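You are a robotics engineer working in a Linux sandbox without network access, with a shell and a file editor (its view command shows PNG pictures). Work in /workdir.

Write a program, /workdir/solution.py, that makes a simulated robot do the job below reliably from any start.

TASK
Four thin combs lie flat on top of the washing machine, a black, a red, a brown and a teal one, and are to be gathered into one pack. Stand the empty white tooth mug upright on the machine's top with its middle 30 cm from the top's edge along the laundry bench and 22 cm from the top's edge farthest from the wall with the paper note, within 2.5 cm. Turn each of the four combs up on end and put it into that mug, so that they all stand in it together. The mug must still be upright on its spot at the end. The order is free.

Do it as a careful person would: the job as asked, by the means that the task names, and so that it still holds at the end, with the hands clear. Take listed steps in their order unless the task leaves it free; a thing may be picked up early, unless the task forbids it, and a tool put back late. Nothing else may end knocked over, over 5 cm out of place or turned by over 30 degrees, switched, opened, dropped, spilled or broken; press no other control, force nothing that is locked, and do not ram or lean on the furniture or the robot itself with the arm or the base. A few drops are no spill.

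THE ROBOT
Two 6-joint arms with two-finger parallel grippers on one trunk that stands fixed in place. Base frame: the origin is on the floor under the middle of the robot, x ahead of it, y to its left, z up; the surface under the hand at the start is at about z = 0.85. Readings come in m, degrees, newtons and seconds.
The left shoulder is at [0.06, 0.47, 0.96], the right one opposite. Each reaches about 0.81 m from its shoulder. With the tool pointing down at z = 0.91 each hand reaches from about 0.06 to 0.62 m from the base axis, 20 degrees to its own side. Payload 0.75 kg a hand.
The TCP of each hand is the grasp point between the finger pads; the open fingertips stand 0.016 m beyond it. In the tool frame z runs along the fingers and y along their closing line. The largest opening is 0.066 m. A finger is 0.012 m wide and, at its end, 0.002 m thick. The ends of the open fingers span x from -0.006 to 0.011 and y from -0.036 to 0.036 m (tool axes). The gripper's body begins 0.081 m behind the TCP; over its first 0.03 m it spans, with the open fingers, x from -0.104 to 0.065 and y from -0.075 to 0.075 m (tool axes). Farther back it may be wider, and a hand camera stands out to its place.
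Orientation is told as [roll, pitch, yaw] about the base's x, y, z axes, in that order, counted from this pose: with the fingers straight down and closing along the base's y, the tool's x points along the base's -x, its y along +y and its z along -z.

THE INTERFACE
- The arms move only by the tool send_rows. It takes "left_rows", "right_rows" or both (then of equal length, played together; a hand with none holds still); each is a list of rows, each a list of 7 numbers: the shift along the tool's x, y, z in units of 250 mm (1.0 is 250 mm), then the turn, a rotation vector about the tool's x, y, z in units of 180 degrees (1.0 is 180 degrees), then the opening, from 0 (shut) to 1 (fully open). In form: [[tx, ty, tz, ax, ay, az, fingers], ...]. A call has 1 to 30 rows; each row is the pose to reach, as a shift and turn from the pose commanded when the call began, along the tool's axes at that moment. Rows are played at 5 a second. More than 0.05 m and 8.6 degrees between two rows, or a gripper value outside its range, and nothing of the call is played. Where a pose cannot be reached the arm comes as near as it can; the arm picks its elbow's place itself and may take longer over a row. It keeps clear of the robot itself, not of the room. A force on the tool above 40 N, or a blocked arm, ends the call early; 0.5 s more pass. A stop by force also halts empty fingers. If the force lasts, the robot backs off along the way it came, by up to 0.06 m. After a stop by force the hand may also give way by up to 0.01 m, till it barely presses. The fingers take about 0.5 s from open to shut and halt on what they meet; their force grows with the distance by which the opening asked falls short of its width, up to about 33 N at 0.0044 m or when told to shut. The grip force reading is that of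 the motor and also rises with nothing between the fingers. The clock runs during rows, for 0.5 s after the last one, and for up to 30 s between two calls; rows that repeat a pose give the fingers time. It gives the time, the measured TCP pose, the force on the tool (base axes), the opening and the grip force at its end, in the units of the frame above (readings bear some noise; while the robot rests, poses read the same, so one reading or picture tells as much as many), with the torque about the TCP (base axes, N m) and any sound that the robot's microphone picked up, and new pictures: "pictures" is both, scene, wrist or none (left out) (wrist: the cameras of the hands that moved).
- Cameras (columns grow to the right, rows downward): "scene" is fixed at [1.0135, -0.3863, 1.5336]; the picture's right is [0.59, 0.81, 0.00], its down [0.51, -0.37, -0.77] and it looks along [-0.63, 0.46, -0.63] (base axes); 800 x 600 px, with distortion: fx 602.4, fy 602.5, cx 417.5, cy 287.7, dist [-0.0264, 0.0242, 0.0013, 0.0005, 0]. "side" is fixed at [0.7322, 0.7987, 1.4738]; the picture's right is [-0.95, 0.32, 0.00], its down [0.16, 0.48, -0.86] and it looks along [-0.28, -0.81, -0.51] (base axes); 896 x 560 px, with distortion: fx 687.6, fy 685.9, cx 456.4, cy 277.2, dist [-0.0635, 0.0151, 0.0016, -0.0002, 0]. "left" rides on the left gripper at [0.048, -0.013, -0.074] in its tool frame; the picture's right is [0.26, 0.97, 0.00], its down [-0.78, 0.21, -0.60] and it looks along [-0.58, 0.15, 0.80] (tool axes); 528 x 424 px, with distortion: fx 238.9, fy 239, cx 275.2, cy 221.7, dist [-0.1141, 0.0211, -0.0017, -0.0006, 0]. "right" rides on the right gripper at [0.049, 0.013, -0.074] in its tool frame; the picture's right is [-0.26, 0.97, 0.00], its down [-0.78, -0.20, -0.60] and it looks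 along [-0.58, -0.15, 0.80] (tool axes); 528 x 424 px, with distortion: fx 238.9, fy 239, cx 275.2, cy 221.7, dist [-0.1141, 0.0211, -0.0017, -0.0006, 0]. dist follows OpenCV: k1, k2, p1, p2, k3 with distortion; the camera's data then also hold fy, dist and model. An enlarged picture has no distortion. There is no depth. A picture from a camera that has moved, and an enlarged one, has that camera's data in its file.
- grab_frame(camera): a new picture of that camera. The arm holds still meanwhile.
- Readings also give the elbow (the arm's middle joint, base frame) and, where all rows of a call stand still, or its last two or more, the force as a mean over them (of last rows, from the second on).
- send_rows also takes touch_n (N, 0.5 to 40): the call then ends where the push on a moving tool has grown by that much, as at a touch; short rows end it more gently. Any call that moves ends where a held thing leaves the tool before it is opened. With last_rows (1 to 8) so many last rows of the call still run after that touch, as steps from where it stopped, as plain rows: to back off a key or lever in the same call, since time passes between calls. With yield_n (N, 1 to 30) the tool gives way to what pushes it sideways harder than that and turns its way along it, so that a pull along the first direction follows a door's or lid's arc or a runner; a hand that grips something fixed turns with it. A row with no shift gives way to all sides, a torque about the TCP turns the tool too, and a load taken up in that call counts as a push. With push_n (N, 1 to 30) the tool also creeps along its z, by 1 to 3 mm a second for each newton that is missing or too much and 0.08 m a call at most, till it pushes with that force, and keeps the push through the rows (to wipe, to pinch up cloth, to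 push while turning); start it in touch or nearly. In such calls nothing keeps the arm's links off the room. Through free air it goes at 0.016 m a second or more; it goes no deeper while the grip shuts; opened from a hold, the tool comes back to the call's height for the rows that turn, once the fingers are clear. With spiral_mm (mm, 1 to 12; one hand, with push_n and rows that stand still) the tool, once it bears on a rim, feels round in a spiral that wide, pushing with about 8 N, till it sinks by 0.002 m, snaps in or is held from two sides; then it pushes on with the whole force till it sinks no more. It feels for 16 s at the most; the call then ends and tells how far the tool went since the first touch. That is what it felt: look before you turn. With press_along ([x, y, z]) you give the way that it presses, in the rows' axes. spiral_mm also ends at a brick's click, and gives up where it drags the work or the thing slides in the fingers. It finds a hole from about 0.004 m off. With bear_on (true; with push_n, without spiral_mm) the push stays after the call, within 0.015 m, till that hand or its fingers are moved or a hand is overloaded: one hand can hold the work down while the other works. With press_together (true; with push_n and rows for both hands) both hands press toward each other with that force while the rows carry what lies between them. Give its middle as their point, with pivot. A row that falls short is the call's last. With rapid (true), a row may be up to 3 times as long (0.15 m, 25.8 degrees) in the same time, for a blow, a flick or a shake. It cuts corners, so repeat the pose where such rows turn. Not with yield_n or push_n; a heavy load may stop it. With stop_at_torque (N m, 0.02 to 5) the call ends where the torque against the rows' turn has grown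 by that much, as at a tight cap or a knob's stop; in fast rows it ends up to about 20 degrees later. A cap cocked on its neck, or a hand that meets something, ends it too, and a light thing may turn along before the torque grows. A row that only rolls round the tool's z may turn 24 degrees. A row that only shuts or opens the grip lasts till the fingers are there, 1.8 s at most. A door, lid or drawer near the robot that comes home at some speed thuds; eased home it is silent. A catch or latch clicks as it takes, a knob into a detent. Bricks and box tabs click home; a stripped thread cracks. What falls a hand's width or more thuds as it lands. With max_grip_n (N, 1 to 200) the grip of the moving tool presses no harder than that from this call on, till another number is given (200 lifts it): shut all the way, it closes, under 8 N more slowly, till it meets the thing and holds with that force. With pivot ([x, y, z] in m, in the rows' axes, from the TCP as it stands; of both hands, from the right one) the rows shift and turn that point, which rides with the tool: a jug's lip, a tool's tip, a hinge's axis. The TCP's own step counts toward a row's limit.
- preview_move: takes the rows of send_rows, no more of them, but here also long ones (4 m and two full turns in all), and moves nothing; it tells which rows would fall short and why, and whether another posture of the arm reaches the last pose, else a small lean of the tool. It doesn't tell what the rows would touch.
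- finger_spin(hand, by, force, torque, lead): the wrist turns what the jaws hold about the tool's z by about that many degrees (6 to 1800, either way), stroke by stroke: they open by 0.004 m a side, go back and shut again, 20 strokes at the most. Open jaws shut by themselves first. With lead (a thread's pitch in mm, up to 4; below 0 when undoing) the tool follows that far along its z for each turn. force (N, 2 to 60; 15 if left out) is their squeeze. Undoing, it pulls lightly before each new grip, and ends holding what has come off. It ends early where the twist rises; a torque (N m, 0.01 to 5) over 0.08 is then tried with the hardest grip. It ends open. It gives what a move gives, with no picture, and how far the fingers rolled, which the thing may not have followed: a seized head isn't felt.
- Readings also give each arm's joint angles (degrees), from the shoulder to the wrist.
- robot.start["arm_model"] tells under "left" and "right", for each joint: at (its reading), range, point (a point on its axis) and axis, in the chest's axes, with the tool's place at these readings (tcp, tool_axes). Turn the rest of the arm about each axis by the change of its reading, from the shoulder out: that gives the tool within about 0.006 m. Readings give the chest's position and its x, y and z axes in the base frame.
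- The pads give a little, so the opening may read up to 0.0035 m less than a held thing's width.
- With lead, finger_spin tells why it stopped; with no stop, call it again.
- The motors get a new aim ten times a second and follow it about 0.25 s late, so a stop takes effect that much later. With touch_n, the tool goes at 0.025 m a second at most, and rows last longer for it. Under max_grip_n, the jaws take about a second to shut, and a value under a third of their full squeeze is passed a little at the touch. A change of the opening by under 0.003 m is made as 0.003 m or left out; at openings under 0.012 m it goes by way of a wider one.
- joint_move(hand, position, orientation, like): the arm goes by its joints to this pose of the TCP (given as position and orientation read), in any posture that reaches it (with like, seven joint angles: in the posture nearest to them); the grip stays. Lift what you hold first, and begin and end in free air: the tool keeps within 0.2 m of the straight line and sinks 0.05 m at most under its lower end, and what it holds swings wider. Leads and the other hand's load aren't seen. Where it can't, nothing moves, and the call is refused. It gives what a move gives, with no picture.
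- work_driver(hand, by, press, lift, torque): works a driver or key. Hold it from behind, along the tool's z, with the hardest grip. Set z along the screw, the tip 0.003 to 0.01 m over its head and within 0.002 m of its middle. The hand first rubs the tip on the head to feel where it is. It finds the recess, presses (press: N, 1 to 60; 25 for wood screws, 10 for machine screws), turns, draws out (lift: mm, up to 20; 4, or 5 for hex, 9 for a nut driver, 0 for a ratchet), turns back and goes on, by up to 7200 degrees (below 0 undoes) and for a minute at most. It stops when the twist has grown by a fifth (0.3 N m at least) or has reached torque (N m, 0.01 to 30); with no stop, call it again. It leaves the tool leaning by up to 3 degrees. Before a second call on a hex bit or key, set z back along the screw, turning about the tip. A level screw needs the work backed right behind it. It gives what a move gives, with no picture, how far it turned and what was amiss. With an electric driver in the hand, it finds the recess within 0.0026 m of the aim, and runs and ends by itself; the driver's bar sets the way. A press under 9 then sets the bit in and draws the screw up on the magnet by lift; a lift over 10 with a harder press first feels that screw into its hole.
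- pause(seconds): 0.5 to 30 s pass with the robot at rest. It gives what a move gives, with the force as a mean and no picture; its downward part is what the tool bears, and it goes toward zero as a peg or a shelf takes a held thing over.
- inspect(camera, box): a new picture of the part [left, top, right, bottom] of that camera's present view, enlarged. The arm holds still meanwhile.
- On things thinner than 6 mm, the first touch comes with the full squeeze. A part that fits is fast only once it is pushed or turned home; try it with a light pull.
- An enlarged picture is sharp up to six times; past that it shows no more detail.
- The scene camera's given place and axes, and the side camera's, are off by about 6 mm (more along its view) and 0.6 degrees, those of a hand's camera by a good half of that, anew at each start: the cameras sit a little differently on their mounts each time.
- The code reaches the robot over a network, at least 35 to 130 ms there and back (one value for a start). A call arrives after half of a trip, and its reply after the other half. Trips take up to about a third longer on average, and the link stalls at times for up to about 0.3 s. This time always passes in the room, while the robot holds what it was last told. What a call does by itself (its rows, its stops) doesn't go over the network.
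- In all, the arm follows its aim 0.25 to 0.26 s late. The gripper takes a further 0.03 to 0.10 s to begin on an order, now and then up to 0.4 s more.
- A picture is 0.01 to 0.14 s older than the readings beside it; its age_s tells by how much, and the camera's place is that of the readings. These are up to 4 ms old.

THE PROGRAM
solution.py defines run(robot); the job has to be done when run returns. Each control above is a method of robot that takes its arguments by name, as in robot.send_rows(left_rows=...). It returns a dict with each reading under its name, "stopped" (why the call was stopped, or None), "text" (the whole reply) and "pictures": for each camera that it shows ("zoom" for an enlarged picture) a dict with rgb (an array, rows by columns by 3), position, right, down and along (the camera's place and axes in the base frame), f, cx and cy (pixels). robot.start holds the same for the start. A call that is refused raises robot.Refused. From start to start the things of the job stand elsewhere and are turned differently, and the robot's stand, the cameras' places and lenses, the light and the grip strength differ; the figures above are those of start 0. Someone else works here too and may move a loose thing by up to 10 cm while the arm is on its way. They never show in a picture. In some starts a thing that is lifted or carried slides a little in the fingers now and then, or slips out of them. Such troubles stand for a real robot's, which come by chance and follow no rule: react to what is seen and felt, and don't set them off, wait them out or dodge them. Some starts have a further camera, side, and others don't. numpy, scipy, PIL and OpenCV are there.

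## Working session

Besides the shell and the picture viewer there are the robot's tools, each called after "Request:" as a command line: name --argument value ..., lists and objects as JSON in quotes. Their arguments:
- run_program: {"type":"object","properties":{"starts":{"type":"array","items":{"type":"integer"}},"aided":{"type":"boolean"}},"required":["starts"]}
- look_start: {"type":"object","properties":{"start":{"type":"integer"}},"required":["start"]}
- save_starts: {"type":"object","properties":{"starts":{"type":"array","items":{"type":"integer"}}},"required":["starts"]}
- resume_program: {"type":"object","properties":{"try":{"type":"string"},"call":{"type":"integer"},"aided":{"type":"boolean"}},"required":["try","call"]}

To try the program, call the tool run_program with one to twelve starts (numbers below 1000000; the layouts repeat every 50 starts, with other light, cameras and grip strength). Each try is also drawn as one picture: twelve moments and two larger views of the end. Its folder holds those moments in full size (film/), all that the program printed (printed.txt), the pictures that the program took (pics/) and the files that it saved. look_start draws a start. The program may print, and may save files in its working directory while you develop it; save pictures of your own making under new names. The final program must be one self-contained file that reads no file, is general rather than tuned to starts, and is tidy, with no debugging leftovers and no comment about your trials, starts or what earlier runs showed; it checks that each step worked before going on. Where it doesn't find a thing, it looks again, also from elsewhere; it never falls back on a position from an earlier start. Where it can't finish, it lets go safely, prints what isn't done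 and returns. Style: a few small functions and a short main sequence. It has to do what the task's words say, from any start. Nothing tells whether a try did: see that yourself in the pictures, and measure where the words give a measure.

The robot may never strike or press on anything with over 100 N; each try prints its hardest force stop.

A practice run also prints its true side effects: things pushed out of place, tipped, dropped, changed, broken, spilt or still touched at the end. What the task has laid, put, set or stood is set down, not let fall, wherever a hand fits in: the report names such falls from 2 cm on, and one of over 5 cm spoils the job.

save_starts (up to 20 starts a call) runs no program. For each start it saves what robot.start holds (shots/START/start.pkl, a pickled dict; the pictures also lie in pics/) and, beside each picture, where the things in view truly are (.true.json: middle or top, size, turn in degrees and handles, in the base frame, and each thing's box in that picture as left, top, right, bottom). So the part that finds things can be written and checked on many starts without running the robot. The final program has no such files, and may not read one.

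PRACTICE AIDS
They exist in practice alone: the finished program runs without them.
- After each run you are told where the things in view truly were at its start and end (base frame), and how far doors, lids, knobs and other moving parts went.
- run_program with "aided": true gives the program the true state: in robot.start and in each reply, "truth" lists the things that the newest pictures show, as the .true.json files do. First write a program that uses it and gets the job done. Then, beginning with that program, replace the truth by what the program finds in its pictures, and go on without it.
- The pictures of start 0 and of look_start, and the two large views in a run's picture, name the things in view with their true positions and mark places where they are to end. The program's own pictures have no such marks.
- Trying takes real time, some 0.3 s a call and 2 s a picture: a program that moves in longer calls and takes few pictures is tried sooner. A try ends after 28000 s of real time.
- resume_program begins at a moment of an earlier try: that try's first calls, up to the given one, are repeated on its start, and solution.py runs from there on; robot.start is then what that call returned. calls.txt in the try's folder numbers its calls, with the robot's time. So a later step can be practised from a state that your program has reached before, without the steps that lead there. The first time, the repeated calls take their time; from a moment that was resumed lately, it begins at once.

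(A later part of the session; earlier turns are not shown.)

```bash
cd /workdir; cut -c1-260 runs/006_start0/printed.txt | head -135
```

```text
park right t 2.2 p [ 0.2701 -0.3284  1.1304] err mm [0.1 1.6 0.4] deg [-0.   0.4  0.1] F [8.7, 5.5, 7.3] T [-0.13, 0.04, -0.08] w 0.0659 0.1 q [34.0, -18.0, 0.0, 95.2, 0.0, 103.8, 33.9] None
mug hover left t 4.4 p [0.3786 0.1048 1.0026] err mm [1.  0.8 6.6] deg [-0.4 -0.1  0.5] F [1.9, -1.6, 6.7] T [0.24, 0.22, 0.2] w 0.0399 0.1 q [55.9, 3.8, 0.0, 106.6, -31.5, 34.5, 47.1] None
mug down left t 6.2 p [0.4013 0.089  0.941 ] err mm [-2.2  0.   5. ] deg [-0.2 -0.1  0.2] F [-6.4, 7.9, 3.7] T [0.34, 0.24, 0.31] w 0.0399 0.0 q [54.4, 13.2, 0.0, 106.8, -39.3, 25.9, 55.1] None
mug down fix left t 7.0 p [0.4038 0.0903 0.9379] err mm [-2.   1.3  0.9] deg [0.1 0.  0.3] F [-10.5, 11.0, 1.4] T [0.33, 0.01, 0.24] w 0.0399 0.3 q [54.0, 13.6, 0.0, 106.6, -38.9, 25.8, 54.5] None
mug down fix left t 7.9 p [0.404  0.0889 0.9399] err mm [-1.5  1.3 -1.2] deg [-0.   0.1 -0.1] F [-8.2, 11.2, -3.1] T [-0.31, -0.14, -0.26] w 0.0399 0.1 q [54.0, 13.6, 0.0, 106.2, -38.1, 25.9, 53.5] None
shut left t 9.9 p [0.4048 0.088  0.9415] err mm [-0.7  0.4  0.4] deg [-0.1  0.   0.1] F [-5.3, 6.1, 0.1] T [-0.3, 0.05, -0.21] w 0.0057 32.8 q [54.0, 13.6, 0.0, 105.9, -38.0, 26.1, 53.4] None
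[{'name': 'tooth mug', 'centre': [0.394, 0.07, 0.901], 'size': [0.074, 0.07, 0.098], 'yaw': 70.0, 'tilt': 4, 'foot_top_z': [0.849, 0.953]}]
lift left t 11.4 p [0.4042 0.0898 0.961 ] err mm [ -0.6   1.8 -17.5] deg [1.7 1.1 0.1] F [0.8, 1.7, -9.9] T [-0.31, -0.19, -0.22] w 0.0046 33.2 q [54.0, 12.2, 0.0, 102.9, -31.7, 31.5, 46.0] None
[{'name': 'tooth mug', 'centre': [0.393, 0.072, 0.92], 'size': [0.074, 0.07, 0.098], 'yaw': 72.0, 'tilt': 3, 'foot_top_z': [0.869, 0.971]}]
carry left t 13.1 p [0.4888 0.0787 0.978 ] err mm [-2.7  0.7 -0.5] deg [0.3 0.2 0. ] F [-12.2, 13.7, -4.0] T [-0.28, -0.32, -0.17] w 0.0046 33.3 q [46.0, 21.5, 0.0, 85.9, -19.5, 33.6, 28.4] None
carry fix left t 13.9 p [0.4926 0.0773 0.9695] err mm [-1.7  0.   2.5] deg [ 0.3  0.2 -0.1] F [-4.1, 3.9, 4.0] T [0.34, 0.34, 0.13] w 0.0046 32.9 q [45.8, 22.7, 0.0, 85.8, -19.8, 32.6, 28.7] None
carry fix left t 14.7 p [0.4932 0.0769 0.9689] err mm [-0.  -1.   4.9] deg [ 0.1 -0.  -0. ] F [1.4, -3.8, 5.8] T [0.34, 0.29, 0.16] w 0.0046 32.7 q [45.8, 22.8, 0.0, 85.9, -20.2, 32.0, 29.1] None
set left t 16.2 p [0.4929 0.0778 0.9418] err mm [ 1.4 -0.2  7.3] deg [-0.3 -0.3  0.3] F [3.6, -3.4, 7.3] T [0.34, 0.44, 0.17] w 0.0046 33.0 q [45.8, 24.5, 0.0, 88.9, -23.8, 27.4, 33.4] None
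set fix left t 17.0 p [0.493  0.0773 0.9418] err mm [ 2.8 -0.9  8.6] deg [-0.4 -0.6  0.3] F [6.8, -6.5, 11.4] T [0.42, 0.8, 0.12] w 0.0046 33.2 q [45.9, 24.5, 0.0, 89.0, -24.4, 27.1, 34.1] None
[{'name': 'tooth mug', 'centre': [0.483, 0.057, 0.902], 'size': [0.074, 0.07, 0.098], 'yaw': 72.0, 'tilt': 6, 'foot_top_z': [0.848, 0.956]}]
open left t 18.5 p [0.491  0.0779 0.9386] err mm [ 0.8 -0.3  5.4] deg [-0.1 -0.3  0.1] F [0.6, -1.8, 4.8] T [0.17, 0.07, 0.06] w 0.0397 0.1 q [46.0, 24.5, 0.0, 89.5, -24.3, 27.1, 34.0] None
away left t 19.9 p [0.4571 0.0966 1.0076] err mm [  1.6  -1.6 -15.6] deg [1.  1.1 0.4] F [5.1, -3.8, -4.7] T [-0.28, -0.29, -0.14] w 0.0397 0.0 q [47.5, 14.0, 0.0, 91.0, -19.4, 37.5, 29.1] None
{'name': 'tooth mug', 'centre': [0.478, 0.057, 0.899], 'size': [0.074, 0.07, 0.098], 'yaw': 82.0, 'tilt': 0, 'foot_top_z': [0.85, 0.948]}
high left t 21.7 p [0.4223 0.201  1.0604] err mm [ 2.3 -4.6 -8.5] deg [ 0.3  0.5 -0.2] F [11.2, -10.1, 3.8] T [-0.22, -0.36, -0.05] w 0.0525 0.0 q [40.3, -0.3, 0.0, 95.2, -10.0, 57.2, 20.4] None
hover left t 23.5 p [0.4195 0.2061 0.9098] err mm [-0.5  0.5  6.9] deg [-0.4 -0.4  0. ] F [2.3, -1.5, 7.4] T [0.26, 0.29, 0.14] w 0.0525 0.0 q [40.0, 7.7, 0.0, 116.2, -18.0, 27.9, 30.9] None
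down left t 25.2 p [0.4222 0.204  0.8709] err mm [ 2.2 -1.6 14. ] deg [-0.8 -1.1  0.4] F [-7.7, 1.4, 23.2] T [1.22, 0.42, 0.71] w 0.0529 0.7 q [40.1, 12.6, 0.0, 118.7, -25.6, 20.4, 39.3] None
shut left t 26.1 p [0.4254 0.2097 0.8712] err mm [ 5.4  4.1 14.3] deg [-0.4 -1.2  0.9] F [-1.1, 1.3, 1.2] T [0.07, 0.03, 0.08] w 0.0336 0.0 q [39.4, 12.5, 0.0, 118.8, -26.2, 20.7, 39.6] stopped in row 1 (left hand): the force on the tool passed its limit at 46
lift left t 27.6 p [0.4211 0.2122 0.9096] err mm [1.1 6.6 2.7] deg [ 0.6 -0.   0.5] F [-1.8, 1.9, -8.9] T [-0.27, -0.26, -0.14] w 0.0 22.4 q [39.5, 7.6, 0.0, 116.2, -18.5, 28.9, 30.8] None
up left t 29.6 p [0.4179 0.2105 1.1105] err mm [-2.1  4.9 10.5] deg [-0.3 -1.   0.2] F [-6.3, 7.6, -8.8] T [-0.3, -0.15, -0.2] w 0.0 22.8 q [45.5, 1.0, 0.0, 84.6, -22.5, 72.9, 48.3] None
roll left t 32.6 p [0.4183 0.2107 1.1133] err mm [-1.7  5.1 13.3] deg [-0.1 -1.1  0.3] F [-1.3, -0.4, -0.4] T [0.22, 0.14, 0.08] w 0.0 22.4 q [45.5, 1.0, 0.0, 84.1, -22.6, 73.3, 138.2] None
roll left t 34.2 p [0.4194 0.2121 1.1134] err mm [-0.6  6.5 13.4] deg [ 26.2  -0.8 -45.2] F [-7.5, 6.6, -7.9] T [-0.08, -0.25, -0.16] w 0.0 23.1 q [44.9, 1.0, 0.0, 84.0, -21.9, 73.2, 174.9] None
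view left t 35.0 p [0.4204 0.2107 1.1121] err mm [ 32.4 153.7   8.1] deg [ 36.3  24.9 -37.8] F [8.2, -9.0, 8.0] T [0.37, 0.27, 0.17] w 0.0 22.7 q [44.9, 1.0, 0.0, 84.3, -21.8, 72.6, 175.3] None
view fix left t 35.9 p [0.4181 0.2089 1.1106] err mm [ 62.5 305.6   8.7] deg [ 36.1  25.2 -38.1] F [9.1, -7.8, 7.7] T [0.38, 0.27, 0.18] w 0.0 22.8 q [45.2, 1.0, 0.0, 84.5, -21.6, 72.5, 175.5] None
view fix left t 36.7 p [0.4149 0.2065 1.108 ] err mm [ 89.4 455.1   6.7] deg [ 36.4  25.4 -38.6] F [9.8, -10.7, 8.2] T [0.24, 0.43, 0.15] w 0.0 22.8 q [45.7, 1.0, 0.0, 84.9, -21.6, 72.5, 175.5] None
over left t 39.3 p [0.6191 0.2938 1.1447] err mm [161.1 236.8  41.4] deg [ 35.7  24.9 -38.6] F [-14.4, 5.7, -8.3] T [-0.08, -0.44, 0.06] w 0.0 22.8 q [20.5, 39.6, 0.0, 17.5, -8.8, 93.5, 145.0] None
over fix left t 42.0 p [0.3687 0.248  1.1169] err mm [ 71.8 427.8  48.3] deg [ 36.3  25.  -39.3] F [10.9, -9.3, 5.3] T [-0.37, -0.19, -0.21] w 0.0 22.8 q [46.2, -11.0, 0.0, 96.5, -21.2, 72.5, 175.2] None
over fix left t 42.9 p [0.3667 0.2461 1.114 ] err mm [-19.5 616.9  52.3] deg [ 36.2  25.2 -39.7] F [8.7, -8.3, 7.8] T [0.15, 0.21, 0.05] w 0.0 22.4 q [46.4, -11.0, 0.0, 96.9, -21.0, 72.3, 175.3] None
{'name': 'comb', 'centre': [0.399, 0.142, 0.852], 'size': [0.166, 0.034, 0.004], 'yaw': -23.0, 'tilt': 0, 'foot_top_z': [0.85, 0.854]}
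tip [0.482 0.142 0.769]
aimed left t 45.4 p [0.5044 0.3044 1.2617] err mm [133.7 143.3 -55.3] deg [ 35.7  24.5 -39.6] F [-8.0, 1.0, -7.1] T [-0.1, -0.43, 0.04] w 0.0 23.0 q [24.7, 25.6, 0.0, 14.8, -11.0, 110.2, 144.8] None
aimed fix left t 47.5 p [0.3254 0.245  1.3027] err mm [ 88.4 227.2 -57.6] deg [ 36.9  25.4 -39.8] F [0.1, 1.1, -12.4] T [-0.22, -0.28, -0.19] w 0.0 22.7 q [53.1, 2.1, 0.0, 41.3, -25.2, 114.4, 164.0] None
aimed fix left t 48.9 p [0.3008 0.1952 1.2689] err mm [ 18.5 261.3 -93.7] deg [ 36.3  25.  -39.8] F [5.0, -10.3, 15.9] T [0.26, 0.39, 0.1] w 0.0 22.9 q [62.4, 1.1, 0.0, 51.4, -27.1, 108.6, 175.4] None
{'name': 'comb', 'centre': [0.399, 0.142, 0.852], 'size': [0.166, 0.034, 0.004], 'yaw': -23.0, 'tilt': 0, 'foot_top_z': [0.85, 0.854]}
half left t 54.8 p [0.4716 0.4442 1.2491] err mm [170.8 249.   36.2] deg [ 35.5  24.9 -39.8] F [-14.0, -0.6, -15.3] T [0.1, 0.18, 0.12] w 0.0 23.1 q [3.3, 0.0, 0.0, 57.3, 0.7, 92.6, 129.9] None
{'name': 'comb', 'centre': [0.484, 0.268, 0.852], 'size': [0.166, 0.034, 0.004], 'yaw': 178.0, 'tilt': 0, 'foot_top_z': [0.85, 0.854]}
in left t 57.2 p [0.5546 0.4668 1.2473] err mm [83.  22.6 49.2] deg [ 35.5  24.7 -39.8] F [-8.9, -1.0, -6.7] T [0.05, -0.38, 0.11] w 0.0 22.4 q [-0.7, 27.6, 0.0, 14.8, 2.9, 107.4, 127.4] None
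{'name': 'comb', 'centre': [0.484, 0.268, 0.852], 'size': [0.166, 0.034, 0.004], 'yaw': 178.0, 'tilt': 0, 'foot_top_z': [0.85, 0.854]} [{'name': 'tooth mug', 'centre': [0.478, 0.057, 0.899], 'size': [0.074, 0.07, 0.098], 'yaw': 82.0, 'tilt': 0, 'foot_top_z': [
open left t 58.7 p [0.5559 0.4667 1.2456] err mm [84.3 22.5 47.5] deg [ 35.5  24.8 -40.2] F [0.1, -0.7, 1.6] T [0.09, 0.5, 0.1] w 0.0458 0.0 q [-0.8, 29.4, 0.0, 11.7, 3.1, 108.9, 127.1] None
back left t 59.5 p [0.5548 0.4673 1.2448] err mm [143.2  23.1   6.7] deg [ 35.4  25.1 -40.3] F [0.8, -1.0, -1.7] T [0.08, -0.46, 0.08] w 0.0458 0.0 q [-0.9, 28.8, 0.0, 12.8, 3.2, 108.7, 127.1] None
[{'name': 'comb', 'centre': [0.465, -0.12, 0.852], 'size': [0.166, 0.034, 0.004], 'yaw': 0.0, 'tilt': 0, 'foot_top_z': [0.85, 0.854]}, {'name': 'comb', 'centre': [0.444, -0.06, 0.852], 'size': [0.166, 0.034, 0.004], 'yaw': 179.0, 'tilt': 0, 'foot_top_z': [0.85
{'name': 'tooth mug', 'centre': [0.478, 0.057, 0.899], 'size': [0.074, 0.07, 0.098], 'yaw': 82.0, 'tilt': 0, 'foot_top_z': [0.85, 0.948]}
out left t 62.6 p [0.2982 0.3946 1.0843] err mm [-61.8 234.6 -35.7] deg [ 35.8  24.6 -40.1] F [9.3, -5.0, 4.8] T [-0.32, -0.25, -0.23] w 0.0458 0.1 q [36.1, -22.0, 0.0, 110.6, -23.5, 92.9, 166.8] None
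roll left t 65.4 p [0.2964 0.3959 1.0823] err mm [-63.6 235.9 -37.7] deg [ 36.   24.8 -39.7] F [3.4, -2.8, 0.6] T [-0.16, -0.03, -0.04] w 0.0458 0.1 q [36.3, -22.2, 0.0, 111.3, -23.7, 93.0, 77.4] None
roll left t 68.2 p [0.2962 0.3958 1.0824] err mm [-63.8 235.8 -37.6] deg [ 36.   24.8 -39.6] F [6.0, -4.6, 3.1] T [-0.06, -0.01, 0.0] w 0.0458 0.0 q [36.4, -22.2, 0.0, 111.3, -23.8, 93.0, -12.3] None
high left t 69.8 p [0.4008 0.4689 1.0553] err mm [-20.2 198.7 -13.6] deg [ 35.8  25.  -40. ] F [-11.5, 1.6, -6.8] T [0.17, 0.4, 0.18] w 0.0527 0.0 q [12.6, -9.1, 0.0, 104.1, -21.9, 78.9, -34.2] None
hover left t 71.6 p [0.3826 0.5748 0.9375] err mm [-38.4 304.6  34.6] deg [ 35.6  24.  -39.6] F [2.5, -0.3, 6.1] T [-0.14, 0.32, 0.25] w 0.0527 0.0 q [-8.1, -7.3, 0.0, 125.8, -22.9, 48.8, -44.2] None
hover fix left t 73.6 p [0.3115 0.501  0.8799] err mm [-148.   535.4    5.7] deg [ 38.2  21.3 -38.9] F [-4.2, -0.1, 2.5] T [-0.18, 0.01, -0.09] w 0.0523 0.0 q [10.7, -14.2, 0.0, 147.4, -36.5, 40.7, -12.2] stopped in row 7 (left hand): the force on the tool pas
hover fix left t 74.8 p [0.3173 0.4741 0.8807] err mm [-251.7  739.3  -22.5] deg [ 39.4  17.  -38. ] F [-1.0, -1.4, 4.7] T [-0.05, 0.25, 0.09] w 0.0527 0.2 q [18.4, -13.9, 0.0, 148.0, -41.1, 40.4, -0.6] stopped in row 3 (left hand): the force on the tool passe
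down left t 76.2 p [0.329  0.4928 0.8816] err mm [-240.   758.    24.4] deg [ 40.5  13.8 -37.5] F [-0.7, 4.3, 0.5] T [-0.19, -0.09, -0.29] w 0.0523 0.0 q [12.9, -14.1, 0.0, 149.0, -46.0, 34.9, -0.7] stopped in row 4 (left hand): the force on the tool passed it
shut left t 78.0 p [0.3278 0.4903 0.8813] err mm [-241.2  755.5   24.1] deg [ 40.   14.  -37.2] F [-3.1, 2.0, -0.4] T [-0.1, -0.19, -0.21] w 0.0 24.8 q [13.3, -14.1, 0.0, 149.0, -45.2, 35.2, -0.5] None
lift left t 79.5 p [0.3244 0.4599 0.9113] err mm [-244.6  725.1    4.1] deg [ 40.   15.3 -37.3] F [0.3, 2.0, -10.6] T [-0.2, -0.31, -0.26] w 0.0 24.4 q [22.0, -17.4, 0.0, 144.1, -38.1, 46.8, -2.3] None
up left t 81.5 p [0.3254 0.3331 1.0597] err mm [-243.6  598.3  -40.3] deg [ 40.5  14.2 -37.6] F [-6.3, 8.2, -8.1] T [-0.19, -0.26, -0.25] w 0.0 24.9 q [47.7, -14.9, 0.0, 111.6, -31.6, 83.9, 3.3] None
roll left t 84.3 p [0.3258 0.3307 1.0604] err mm [-243.2  595.9  -39.6] deg [ 40.3  14.4 -37.4] F [-2.8, 5.3, -2.3] T [-0.16, 0.03, -0.08] w 0.0 24.7 q [47.9, -14.4, 0.0, 110.9, -31.4, 84.2, 93.5] None
roll left t 87.1 p [0.3263 0.3312 1.0608] err mm [-242.7  596.4  -39.2] deg [ 43.6  15.7 -44.8] F [-6.3, 5.7, -6.4] T [0.02, -0.11, -0.08] w 0.0 24.1 q [47.7, -14.4, 0.0, 110.9, -31.4, 84.2, 175.2] None
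view left t 90.3 p [0.4318 0.5654 1.3279] err mm [ 43.8 508.4 205.9] deg [ 42.7  15.4 -44.3] F [-11.9, -6.8, -22.7] T [0.12, -0.3, 0.12] w 0.0 24.9 q [-24.3, 4.0, 0.0, 36.0, 20.0, 105.3, 104.1] None
view fix left t 94.1 p [0.1234 0.5132 1.0145] err mm [-220.8  964.6  110.4] deg [ 43.4  15.8 -44.4] F [4.3, 0.0, 4.3] T [0.34, 0.25, 0.24] w 0.0 24.6 q [-135.4, -56.5, 0.0, 147.1, 25.4, 118.7, -12.3] None
view fix left t 94.9 p [0.1231 0.5131 1.0143] err mm [-485.7 1420.7   14.7] deg [ 43.3  15.7 -44.4] F [5.4, -0.7, 2.2] T [0.25, 0.14, 0.17] w 0.0 24.6 q [-135.5, -56.3, 0.0, 147.2, 25.3, 118.7, -12.3] None
over/2 left t 98.9 p [0.3844 0.7198 1.3081] err mm [-149.  1145.1  247.3] deg [ 42.4  15.1 -44.3] F [-5.2, -5.9, -7.5] T [0.23, -0.32, 0.19] w 0.0 24.7 q [-53.1, 20.2, 0.0, 15.5, 38.0, 117.4, 90.2] None
over left t 99.7 p [0.3842 0.7198 1.3088] err mm [-73.8 662.8 186.8] deg [ 42.6  15.1 -44.3] F [-5.3, -6.5, -7.3] T [0.22, -0.27, 0.23] w 0.0 24.9 q [-53.1, 20.4, 0.0, 15.1, 38.1, 117.5, 90.2] None
over fix left t 104.1 p [0.0783 0.5561 0.9268] err mm [-453.5 1161.9    3.6] deg [ 43.3  14.9 -44.5] F [-0.3, 0.7, 7.7] T [-0.2, -0.39, -0.03] w 0.0 24.5 q [-135.7, -30.8, 0.0, 154.3, 21.8, 89.4, -26.0] None
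over fix left t 105.0 p [0.0779 0.5556 0.9261] err mm [-833.6 1660.5 -180.3] deg [ 43.1  14.9 -44.4] F [1.7, 0.1, 7.9] T [-0.17, -0.41, -0.04] w 0.0 24.9 q [-135.9, -30.7, 0.0, 154.4, 21.7, 89.3, -26.1] None
{'name': 'comb', 'centre': [0.484, 0.268, 0.852], 'size': [0.166, 0.034, 0.004], 'yaw': 178.0, 'tilt': 0, 'foot_top_z': [0.85, 0.854]}
tip [0.567 0.268 0.769]
aimed/2 left t 109.1 p [0.1802 0.8686 1.2405] err mm [-271.  1248.8  122.7] deg [ 42.4  14.7 -44. ] F [0.4, -18.9, -13.9] T [0.29, -0.12, 0.29] w 0.0 24.5 q [-90.6, 27.1, 0.0, 22.1, 49.8, 125.6, 58.8] None
aimed left t 109.9 p [0.1805 0.8688 1.2407] err mm [189.6 524.2 111.6] deg [ 42.4  14.7 -44.1] F [0.4, -17.8, -13.9] T [0.31, -0.15, 0.35] w 0.0 24.5 q [-90.5, 27.4, 0.0, 21.6, 50.0, 125.7, 59.0] None
aimed fix left t 113.7 p [-0.2059  0.8173  1.0243] err mm [ -7.2 996.9  18.8] deg [ 42.8  14.1 -43.7] F [20.5, -18.0, -8.9] T [0.33, 0.23, 0.26] w 0.0 24.5 q [-137.0, 39.5, 0.0, 45.9, 26.8, 125.7, -10.1] None
aimed fix left t 117.3 p [-0.3676  0.5004  0.8046] err mm [-365.7 1152.7 -293.7] deg [ 43.6  14.5 -43.7] F [22.4, -2.1, 3.6] T [0.08, 0.11, 0.09] w 0.0 24.2 q [-175.3, 55.7, 0.0, 58.1, -1.5, 105.7, -58.2] None
{'name': 'comb', 'centre': [0.399, 0.142, 0.852], 'size': [0.166, 0.034, 0.004], 'yaw': -23.0, 'tilt': 0, 'foot_top_z': [0.85, 0.854]}
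half/2/2 left t 123.5 p [-0.2247  0.7417  0.9184] err mm [-131.4 1105.8  -92.5] deg [ 42.5  12.3 -43.8] F [3.0, -2.2, -8.7] T [0.16, 0.51, 0.08] w 0.0 24.9 q [-144.7, 36.0, 0.0, 73.3, 17.6, 108.1, -27.9] None
half/2 left t 128.1 p [-0.1249  0.9171  1.0227] err mm [ 59.8 993.   99.3] deg [ 42.4  14.5 -44. ] F [10.2, -17.6, -4.8] T [-0.12, -0.07, -0.1] w 0.0 24.7 q [-123.7, 49.4, 0.0, 27.6, 35.4, 125.9, 9.0] None
half/2 left t 128.9 p [-0.1225  0.9185  1.0238] err mm [153.7 706.3 187.8] deg [ 42.6  14.4 -43.9] F [9.6, -17.1, -4.0] T [-0.4, -0.06, -0.25] w 0.0 24.5 q [-123.4, 49.4, 0.0, 27.4, 35.8, 125.8, 9.4] None
half left t 129.7 p [-0.1193  0.9219  1.0251] err mm [248.3 421.5 276.5] deg [ 42.8  14.7 -43.7] F [14.8, -23.8, -7.7] T [0.11, 0.18, 0.05] w 0.0 24.5 q [-123.0, 49.8, 0.0, 26.3, 36.3, 125.8, 10.3] None
{'name': 'comb', 'centre': [0.484, 0.268, 0.852], 'size': [0.166, 0.034, 0.004], 'yaw': 178.0, 'tilt': 0, 'foot_top_z': [0.85, 0.854]}
in/2 left t 135.1 p [0.1105 0.883  1.1454] err mm [354.  171.9 284.1] deg [ 41.3  14.3 -44.2] F [-3.9, 13.3, 3.6] T [-0.31, 0.16, -0.29] w 0.0 24.2 q [-99.6, 18.2, 0.0, 57.5, 40.4, 113.3, 31.6] None
in left t 139.3 p [0.2845 0.848  1.2529] err mm [403.8 -73.9 278.8] deg [ 42.9  15.4 -43.7] F [-2.7, -7.8, -5.4] T [0.3, -0.23, 0.27] w 0.0 24.7 q [-75.6, 29.1, 0.0, 14.8, 45.9, 120.5, 71.6] None
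{'name': 'comb', 'centre': [0.484, 0.268, 0.852], 'size': [0.166, 0.034, 0.004], 'yaw': 178.0, 'tilt': 0, 'foot_top_z': [0.85, 0.854]} [{'name': 'tooth mug', 'centre': [0.478, 0.057, 0.899], 'size': [0.074, 0.07, 0.098], 'yaw': 82.0, 'tilt': 0, 'foot_top_z': [
open left t 140.8 p [0.2852 0.8469 1.2536] err mm [404.5 -75.  279.5] deg [ 42.9  15.6 -43.8] F [-1.2, -4.3, -0.6] T [0.13, -0.07, 0.08] w 0.0458 0.0 q [-75.5, 29.5, 0.0, 13.9, 46.0, 120.9, 72.0] None
back left t 141.7 p [0.2852 0.8469 1.2536] err mm [464.5 -75.  239.5] deg [ 42.9  15.6 -43.8] F [0.4, -4.2, -0.7] T [0.16, -0.14, 0.23] w 0.0458 0.1 q [-75.5, 29.5, 0.0, 13.9, 46.0, 120.9, 72.0] None
[{'name': 'comb', 'centre': [0.465, -0.12, 0.852], 'size': [0.166, 0.034, 0.004], 'yaw': 0.0, 'tilt': 0, 'foot_top_z': [0.85, 0.854]}, {'name': 'comb', 'centre': [0.444, -0.06, 0.852], 'size': [0.166, 0.034, 0.004], 'yaw': 179.0, 'tilt': 0, 'foot_top_z': [0.85
{'name': 'tooth mug', 'centre': [0.478, 0.057, 0.899], 'size': [0.074, 0.07, 0.098], 'yaw': 82.0, 'tilt': 0, 'foot_top_z': [0.85, 0.948]}
out/2 left t 145.7 p [0.2015 0.482  0.9676] err mm [111.2 -59.  -99.5] deg [ 43.   15.7 -44. ] F [6.3, -3.2, 5.1] T [-0.22, -0.35, -0.14] w 0.0458 0.0 q [21.3, -68.7, 0.0, 156.3, -19.9, 66.8, 146.1] None
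out left t 146.5 p [0.1982 0.4683 0.958 ] err mm [-161.8  308.3 -162. ] deg [ 37.6   2.9 -48.3] F [-1.6, 4.4, 4.2] T [-0.31, -0.19, -0.18] w 0.0458 0.1 q [41.4, -67.4, 0.0, 158.2, -28.3, 72.2, 167.6] None
roll left t 149.4 p [0.1972 0.4701 0.9551] err mm [-162.8  310.1 -164.9] deg [ 37.9   3.4 -48.4] F [-1.0, -3.0, 5.1] T [0.17, 0.05, 0.13] w 0.0458 0.0 q [41.4, -67.4, 0.0, 158.6, -28.4, 72.3, 77.5] None
roll left t 152.3 p [0.1972 0.4697 0.9548] err mm [-162.8  309.7 -165.2] deg [ 37.7   3.3 -48.1] F [0.7, 2.3, 1.9] T [-0.24, -0.04, -0.1] w 0.0458 0.1 q [42.0, -67.3, 0.0, 158.7, -28.7, 72.5, -11.5] None
park left t 154.3 p [0.2548 0.604  1.074 ] err mm [-15.2 274.  -56. ] deg [ 37.5   3.2 -48.9] F [-6.4, 0.2, -8.1] T [-0.09, -0.38, -0.24] w 0.0458 0.0 q [-8.5, -39.6, 0.0, 128.5, -32.7, 74.1, -54.9] None
high right t 156.9 p [ 0.3785 -0.0631  1.0657] err mm [-2.5 -4.2 -3.2] deg [-0.7  1.  -0.1] F [-7.6, -15.6, -5.8] T [-0.21, 0.25, -0.11] w 0.0529 0.1 q [61.6, 22.1, 0.0, 63.2, -26.1, 82.0, 63.3] None
hover right t 158.8 p [ 0.3802 -0.0584  0.9056] err mm [-0.8  0.5  2.7] deg [ 0.2  0.5 -0.3] F [1.8, 2.4, 4.9] T [-0.24, 0.11, -0.15] w 0.0529 0.1 q [61.8, 28.0, 0.0, 85.1, -31.6, 56.8, 78.3] None
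hover fix right t 159.6 p [ 0.3802 -0.0585  0.9045] err mm [-1.6  0.9 -1.6] deg [ 0.2  0.4 -0.2] F [-0.1, -0.5, 2.1] T [0.16, -0.01, 0.04] w 0.0529 0.0 q [61.8, 28.0, 0.0, 85.3, -31.7, 56.5, 78.5] None
hover fix right t 160.4 p [ 0.3793 -0.0602  0.904 ] err mm [-3.3 -0.4 -6.5] deg [-0.5  0.7 -0.1] F [-2.2, -4.0, -1.2] T [0.24, -0.17, 0.2] w 0.0529 0.0 q [61.8, 28.0, 0.0, 85.3, -31.5, 57.0, 77.9] None
down right t 162.1 p [ 0.3795 -0.0586  0.8708] err mm [-3.1  1.2  6.3] deg [ 0.3  0.3 -0.1] F [-3.0, 1.2, 11.8] T [-0.13, 0.25, -0.1] w 0.0525 0.0 q [61.8, 30.7, 0.0, 87.9, -33.9, 51.9, 82.0] None
shut right t 163.7 p [ 0.3805 -0.0582  0.8709] err mm [-2.1  1.6  6.4] deg [ 0.3 -0.   0. ] F [-4.6, -7.2, 7.6] T [0.21, -0.08, 0.15] w 0.0328 33.1 q [61.8, 30.7, 0.0, 87.9, -34.2, 51.7, 82.2] None
lift right t 165.2 p [ 0.3776 -0.0624  0.8933] err mm [ -5.   -2.6 -21.2] deg [-2.3  1.6  0. ] F [-0.2, -0.5, -9.0] T [0.23, -0.13, 0.15] w 0.0328 33.3 q [61.8, 29.3, 0.0, 85.1, -31.1, 57.8, 77.2] None
up right t 167.2 p [ 0.3813 -0.0593  1.088 ] err mm [ -1.3   0.5 -12. ] deg [-1.   0.9 -0.3] F [-6.0, -8.9, -8.9] T [0.15, -0.19, 0.05] w 0.0328 32.7 q [61.6, 23.8, 0.0, 56.1, -25.9, 86.6, 60.0] None
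roll right t 170.0 p [ 0.3807 -0.0592  1.093 ] err mm [-1.9  0.6 -7. ] deg [-1.1  1.   0.4] F [-2.7, -4.2, -1.8] T [-0.21, 0.05, -0.09] w 0.0328 33.1 q [61.6, 23.8, 0.0, 55.2, -25.6, 87.2, 148.9] None
roll right t 171.4 p [ 0.3811 -0.0588  1.0969] err mm [-1.5  1.  -3.1] deg [-32.    1.1  55.9] F [-9.7, -17.2, -10.8] T [0.22, -0.05, 0.17] w 0.0328 33.4 q [61.5, 23.8, 0.0, 54.4, -25.5, 87.5, 175.0] None
view right t 172.2 p [ 0.3819 -0.0571  1.0968] err mm [  -6.1 -114.1  -25.2] deg [-44.8  25.6  47. ] F [4.1, 9.0, 7.2] T [-0.28, 0.11, -0.18] w 0.0328 32.9 q [61.5, 23.9, 0.0, 54.5, -25.5, 86.9, 175.2] None
view fix right t 173.1 p [ 0.3792 -0.0553  1.096 ] err mm [ -14.9 -226.4  -39.2] deg [-44.8  25.5  47.1] F [3.8, 5.6, 5.6] T [-0.18, 0.12, -0.07] w 0.0328 32.7 q [61.8, 23.9, 0.0, 54.6, -25.5, 86.9, 175.4] None
view fix right t 173.9 p [ 0.377  -0.0535  1.0957] err mm [ -25.9 -336.9  -53.5] deg [-44.9  25.4  47.4] F [-0.1, -1.1, 1.7] T [-0.24, 0.14, -0.12] w 0.0328 32.8 q [62.2, 23.9, 0.0, 54.6, -25.5, 86.9, 175.4] None
over right t 175.7 p [ 0.5027 -0.107   1.1231] err mm [  44.7 -164.     1.1] deg [-45.   25.8  47.8] F [-11.3, -10.9, -7.5] T [0.11, -0.22, -0.02] w 0.0328 32.7 q [46.3, 41.3, 0.0, 18.2, -20.5, 98.9, 154.1] None
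over fix right t 177.4 p [ 0.3832 -0.0758  1.0707] err mm [ -30.1 -296.8  -38.2] deg [-45.6  27.1  47.9] F [10.1, 18.3, 6.4] T [-0.23, 0.2, -0.09] w 0.0328 33.2 q [60.0, 20.2, 0.0, 64.8, -24.7, 81.6, 175.4] None
over fix right t 178.2 p [ 0.3792 -0.0726  1.0729] err mm [-108.9 -426.4  -75.3] deg [-45.7  26.7  48.4] F [-3.6, -9.6, -7.6] T [0.31, -0.08, 0.16] w 0.0328 33.1 q [60.6, 20.1, 0.0, 64.6, -24.7, 81.7, 175.4] None
{'name': 'comb', 'centre': [0.382, -0.122, 1.023], 'size': [0.166, 0.034, 0.004], 'yaw': 82.0, 'tilt': 45, 'foot_top_z': [0.967, 1.079]}
tip [ 0.32331014 -0.122       0.94      ]
aimed right t 180.7 p [ 0.5558 -0.1647  1.1191] err mm [  25.9 -271.1   14.2] deg [-45.   26.5  48.5] F [-9.0, -5.6, -5.0] T [0.08, -0.32, 0.01] w 0.0328 32.9 q [37.2, 43.0, 0.0, 15.5, -16.5, 97.9, 145.8] None
aimed fix right t 183.1 p [ 0.3946 -0.1072  1.029 ] err mm [-109.4 -484.7  -49.7] deg [-45.8  27.7  49.1] F [11.8, 15.6, 3.5] T [-0.25, 0.13, -0.11] w 0.0328 33.5 q [56.3, 16.0, 0.0, 78.8, -23.9, 71.5, 174.9] None
aimed fix right t 183.9 p [ 0.3904 -0.1031  1.0291] err mm [-248.9 -694.2 -113.5] deg [-45.7  27.5  49.5] F [-2.1, -3.2, -3.9] T [-0.19, 0.21, -0.13] w 0.0328 33.1 q [56.9, 16.0, 0.0, 78.8, -23.9, 71.4, 175.3] None
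{'name': 'comb', 'centre': [0.394, -0.151, 0.977], 'size': [0.166, 0.034, 0.004], 'yaw': 82.0, 'tilt': 46, 'foot_top_z': [0.919, 1.035]}
half/2/2 right t 187.8 p [ 0.4926 -0.234   1.111 ] err mm [ -84.5 -651.6   10.8] deg [-45.   27.5  49.9] F [-4.6, -2.6, -8.8] T [0.11, -0.25, 0.01] w 0.0328 33.0 q [34.4, 11.7, 0.0, 69.1, -14.8, 76.8, 148.3] None
half/2 right t 191.2 p [ 0.5811 -0.3499  1.1928] err mm [  66.3 -593.9  135. ] deg [-44.4  26.7  49.7] F [-8.5, -1.9, -4.5] T [0.05, -0.25, -0.04] w 0.0328 33.0 q [15.1, 34.5, 0.0, 14.4, -6.0, 104.3, 126.0] None
half/2 right t 192.0 p [ 0.584  -0.3519  1.1926] err mm [ 131.4 -422.4  177.1] deg [-44.4  26.4  49.6] F [1.4, 1.6, -0.4] T [-0.11, 0.26, -0.1] w 0.0328 33.7 q [14.8, 36.1, 0.0, 11.6, -5.8, 105.3, 125.7] None
half right t 192.8 p [ 0.5851 -0.3526  1.1875] err mm [ 194.7 -249.5  214.4] deg [-44.3  27.1  49.9] F [2.0, 1.9, -0.4] T [-0.12, 0.31, -0.09] w 0.0328 32.7 q [14.7, 36.5, 0.0, 11.6, -5.7, 105.5, 125.6] None
{'name': 'comb', 'centre': [0.587, -0.395, 1.133], 'size': [0.166, 0.034, 0.004], 'yaw': 83.0, 'tilt': 47, 'foot_top_z': [1.072, 1.193]}
in right t 193.8 p [ 0.5851 -0.3527  1.1874] err mm [ 0.  -0.1 50.9] deg [-44.3  27.1  49.9] F [1.2, 1.1, -0.1] T [-0.11, 0.28, -0.12] w 0.0328 33.9 q [14.7, 36.5, 0.0, 11.7, -5.7, 105.5, 125.6] None
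{'name': 'comb', 'centre': [0.587, -0.395, 1.133], 'size': [0.166, 0.034, 0.004], 'yaw': 83.0, 'tilt': 47, 'foot_top_z': [1.072, 1.193]} [{'name': 'tooth mug', 'centre': [0.478, 0.057, 0.899], 'size': [0.074, 0.07, 0.098], 'yaw': 82.0, 'tilt': 0, 'foot_top_z':
open right t 195.3 p [ 0.5851 -0.3528  1.1876] err mm [ 0.  -0.2 51.1] deg [-44.3  27.1  49.9] F [-0.5, 1.4, -1.7] T [0.06, 0.05, 0.01] w 0.0466 0.1 q [14.6, 36.0, 0.0, 12.6, -5.7, 105.0, 125.6] None
back right t 196.1 p [ 0.5823 -0.3538  1.1901] err mm [57.2 -1.2 13.6] deg [-44.2  27.3  49.8] F [-0.5, 0.2, -2.5] T [0.13, -0.27, 0.06] w 0.0466 0.1 q [14.6, 35.4, 0.0, 13.2, -5.8, 105.2, 125.7] None
[]
Traceback (most recent call last):
  File "solution.py", line 90, in run
    A.go(A.cp-dirn(0)*0.06+UP*0.04,tag='back',step=0.015,pics='both'); print(things(A.last,'comb')); m=things(A.last,'tooth mug')[0]; print(m)
                                                                                                       ~~~~~~~~~~~~~~~~~~~~~~~~~~^^^
IndexError: list index out of range
```

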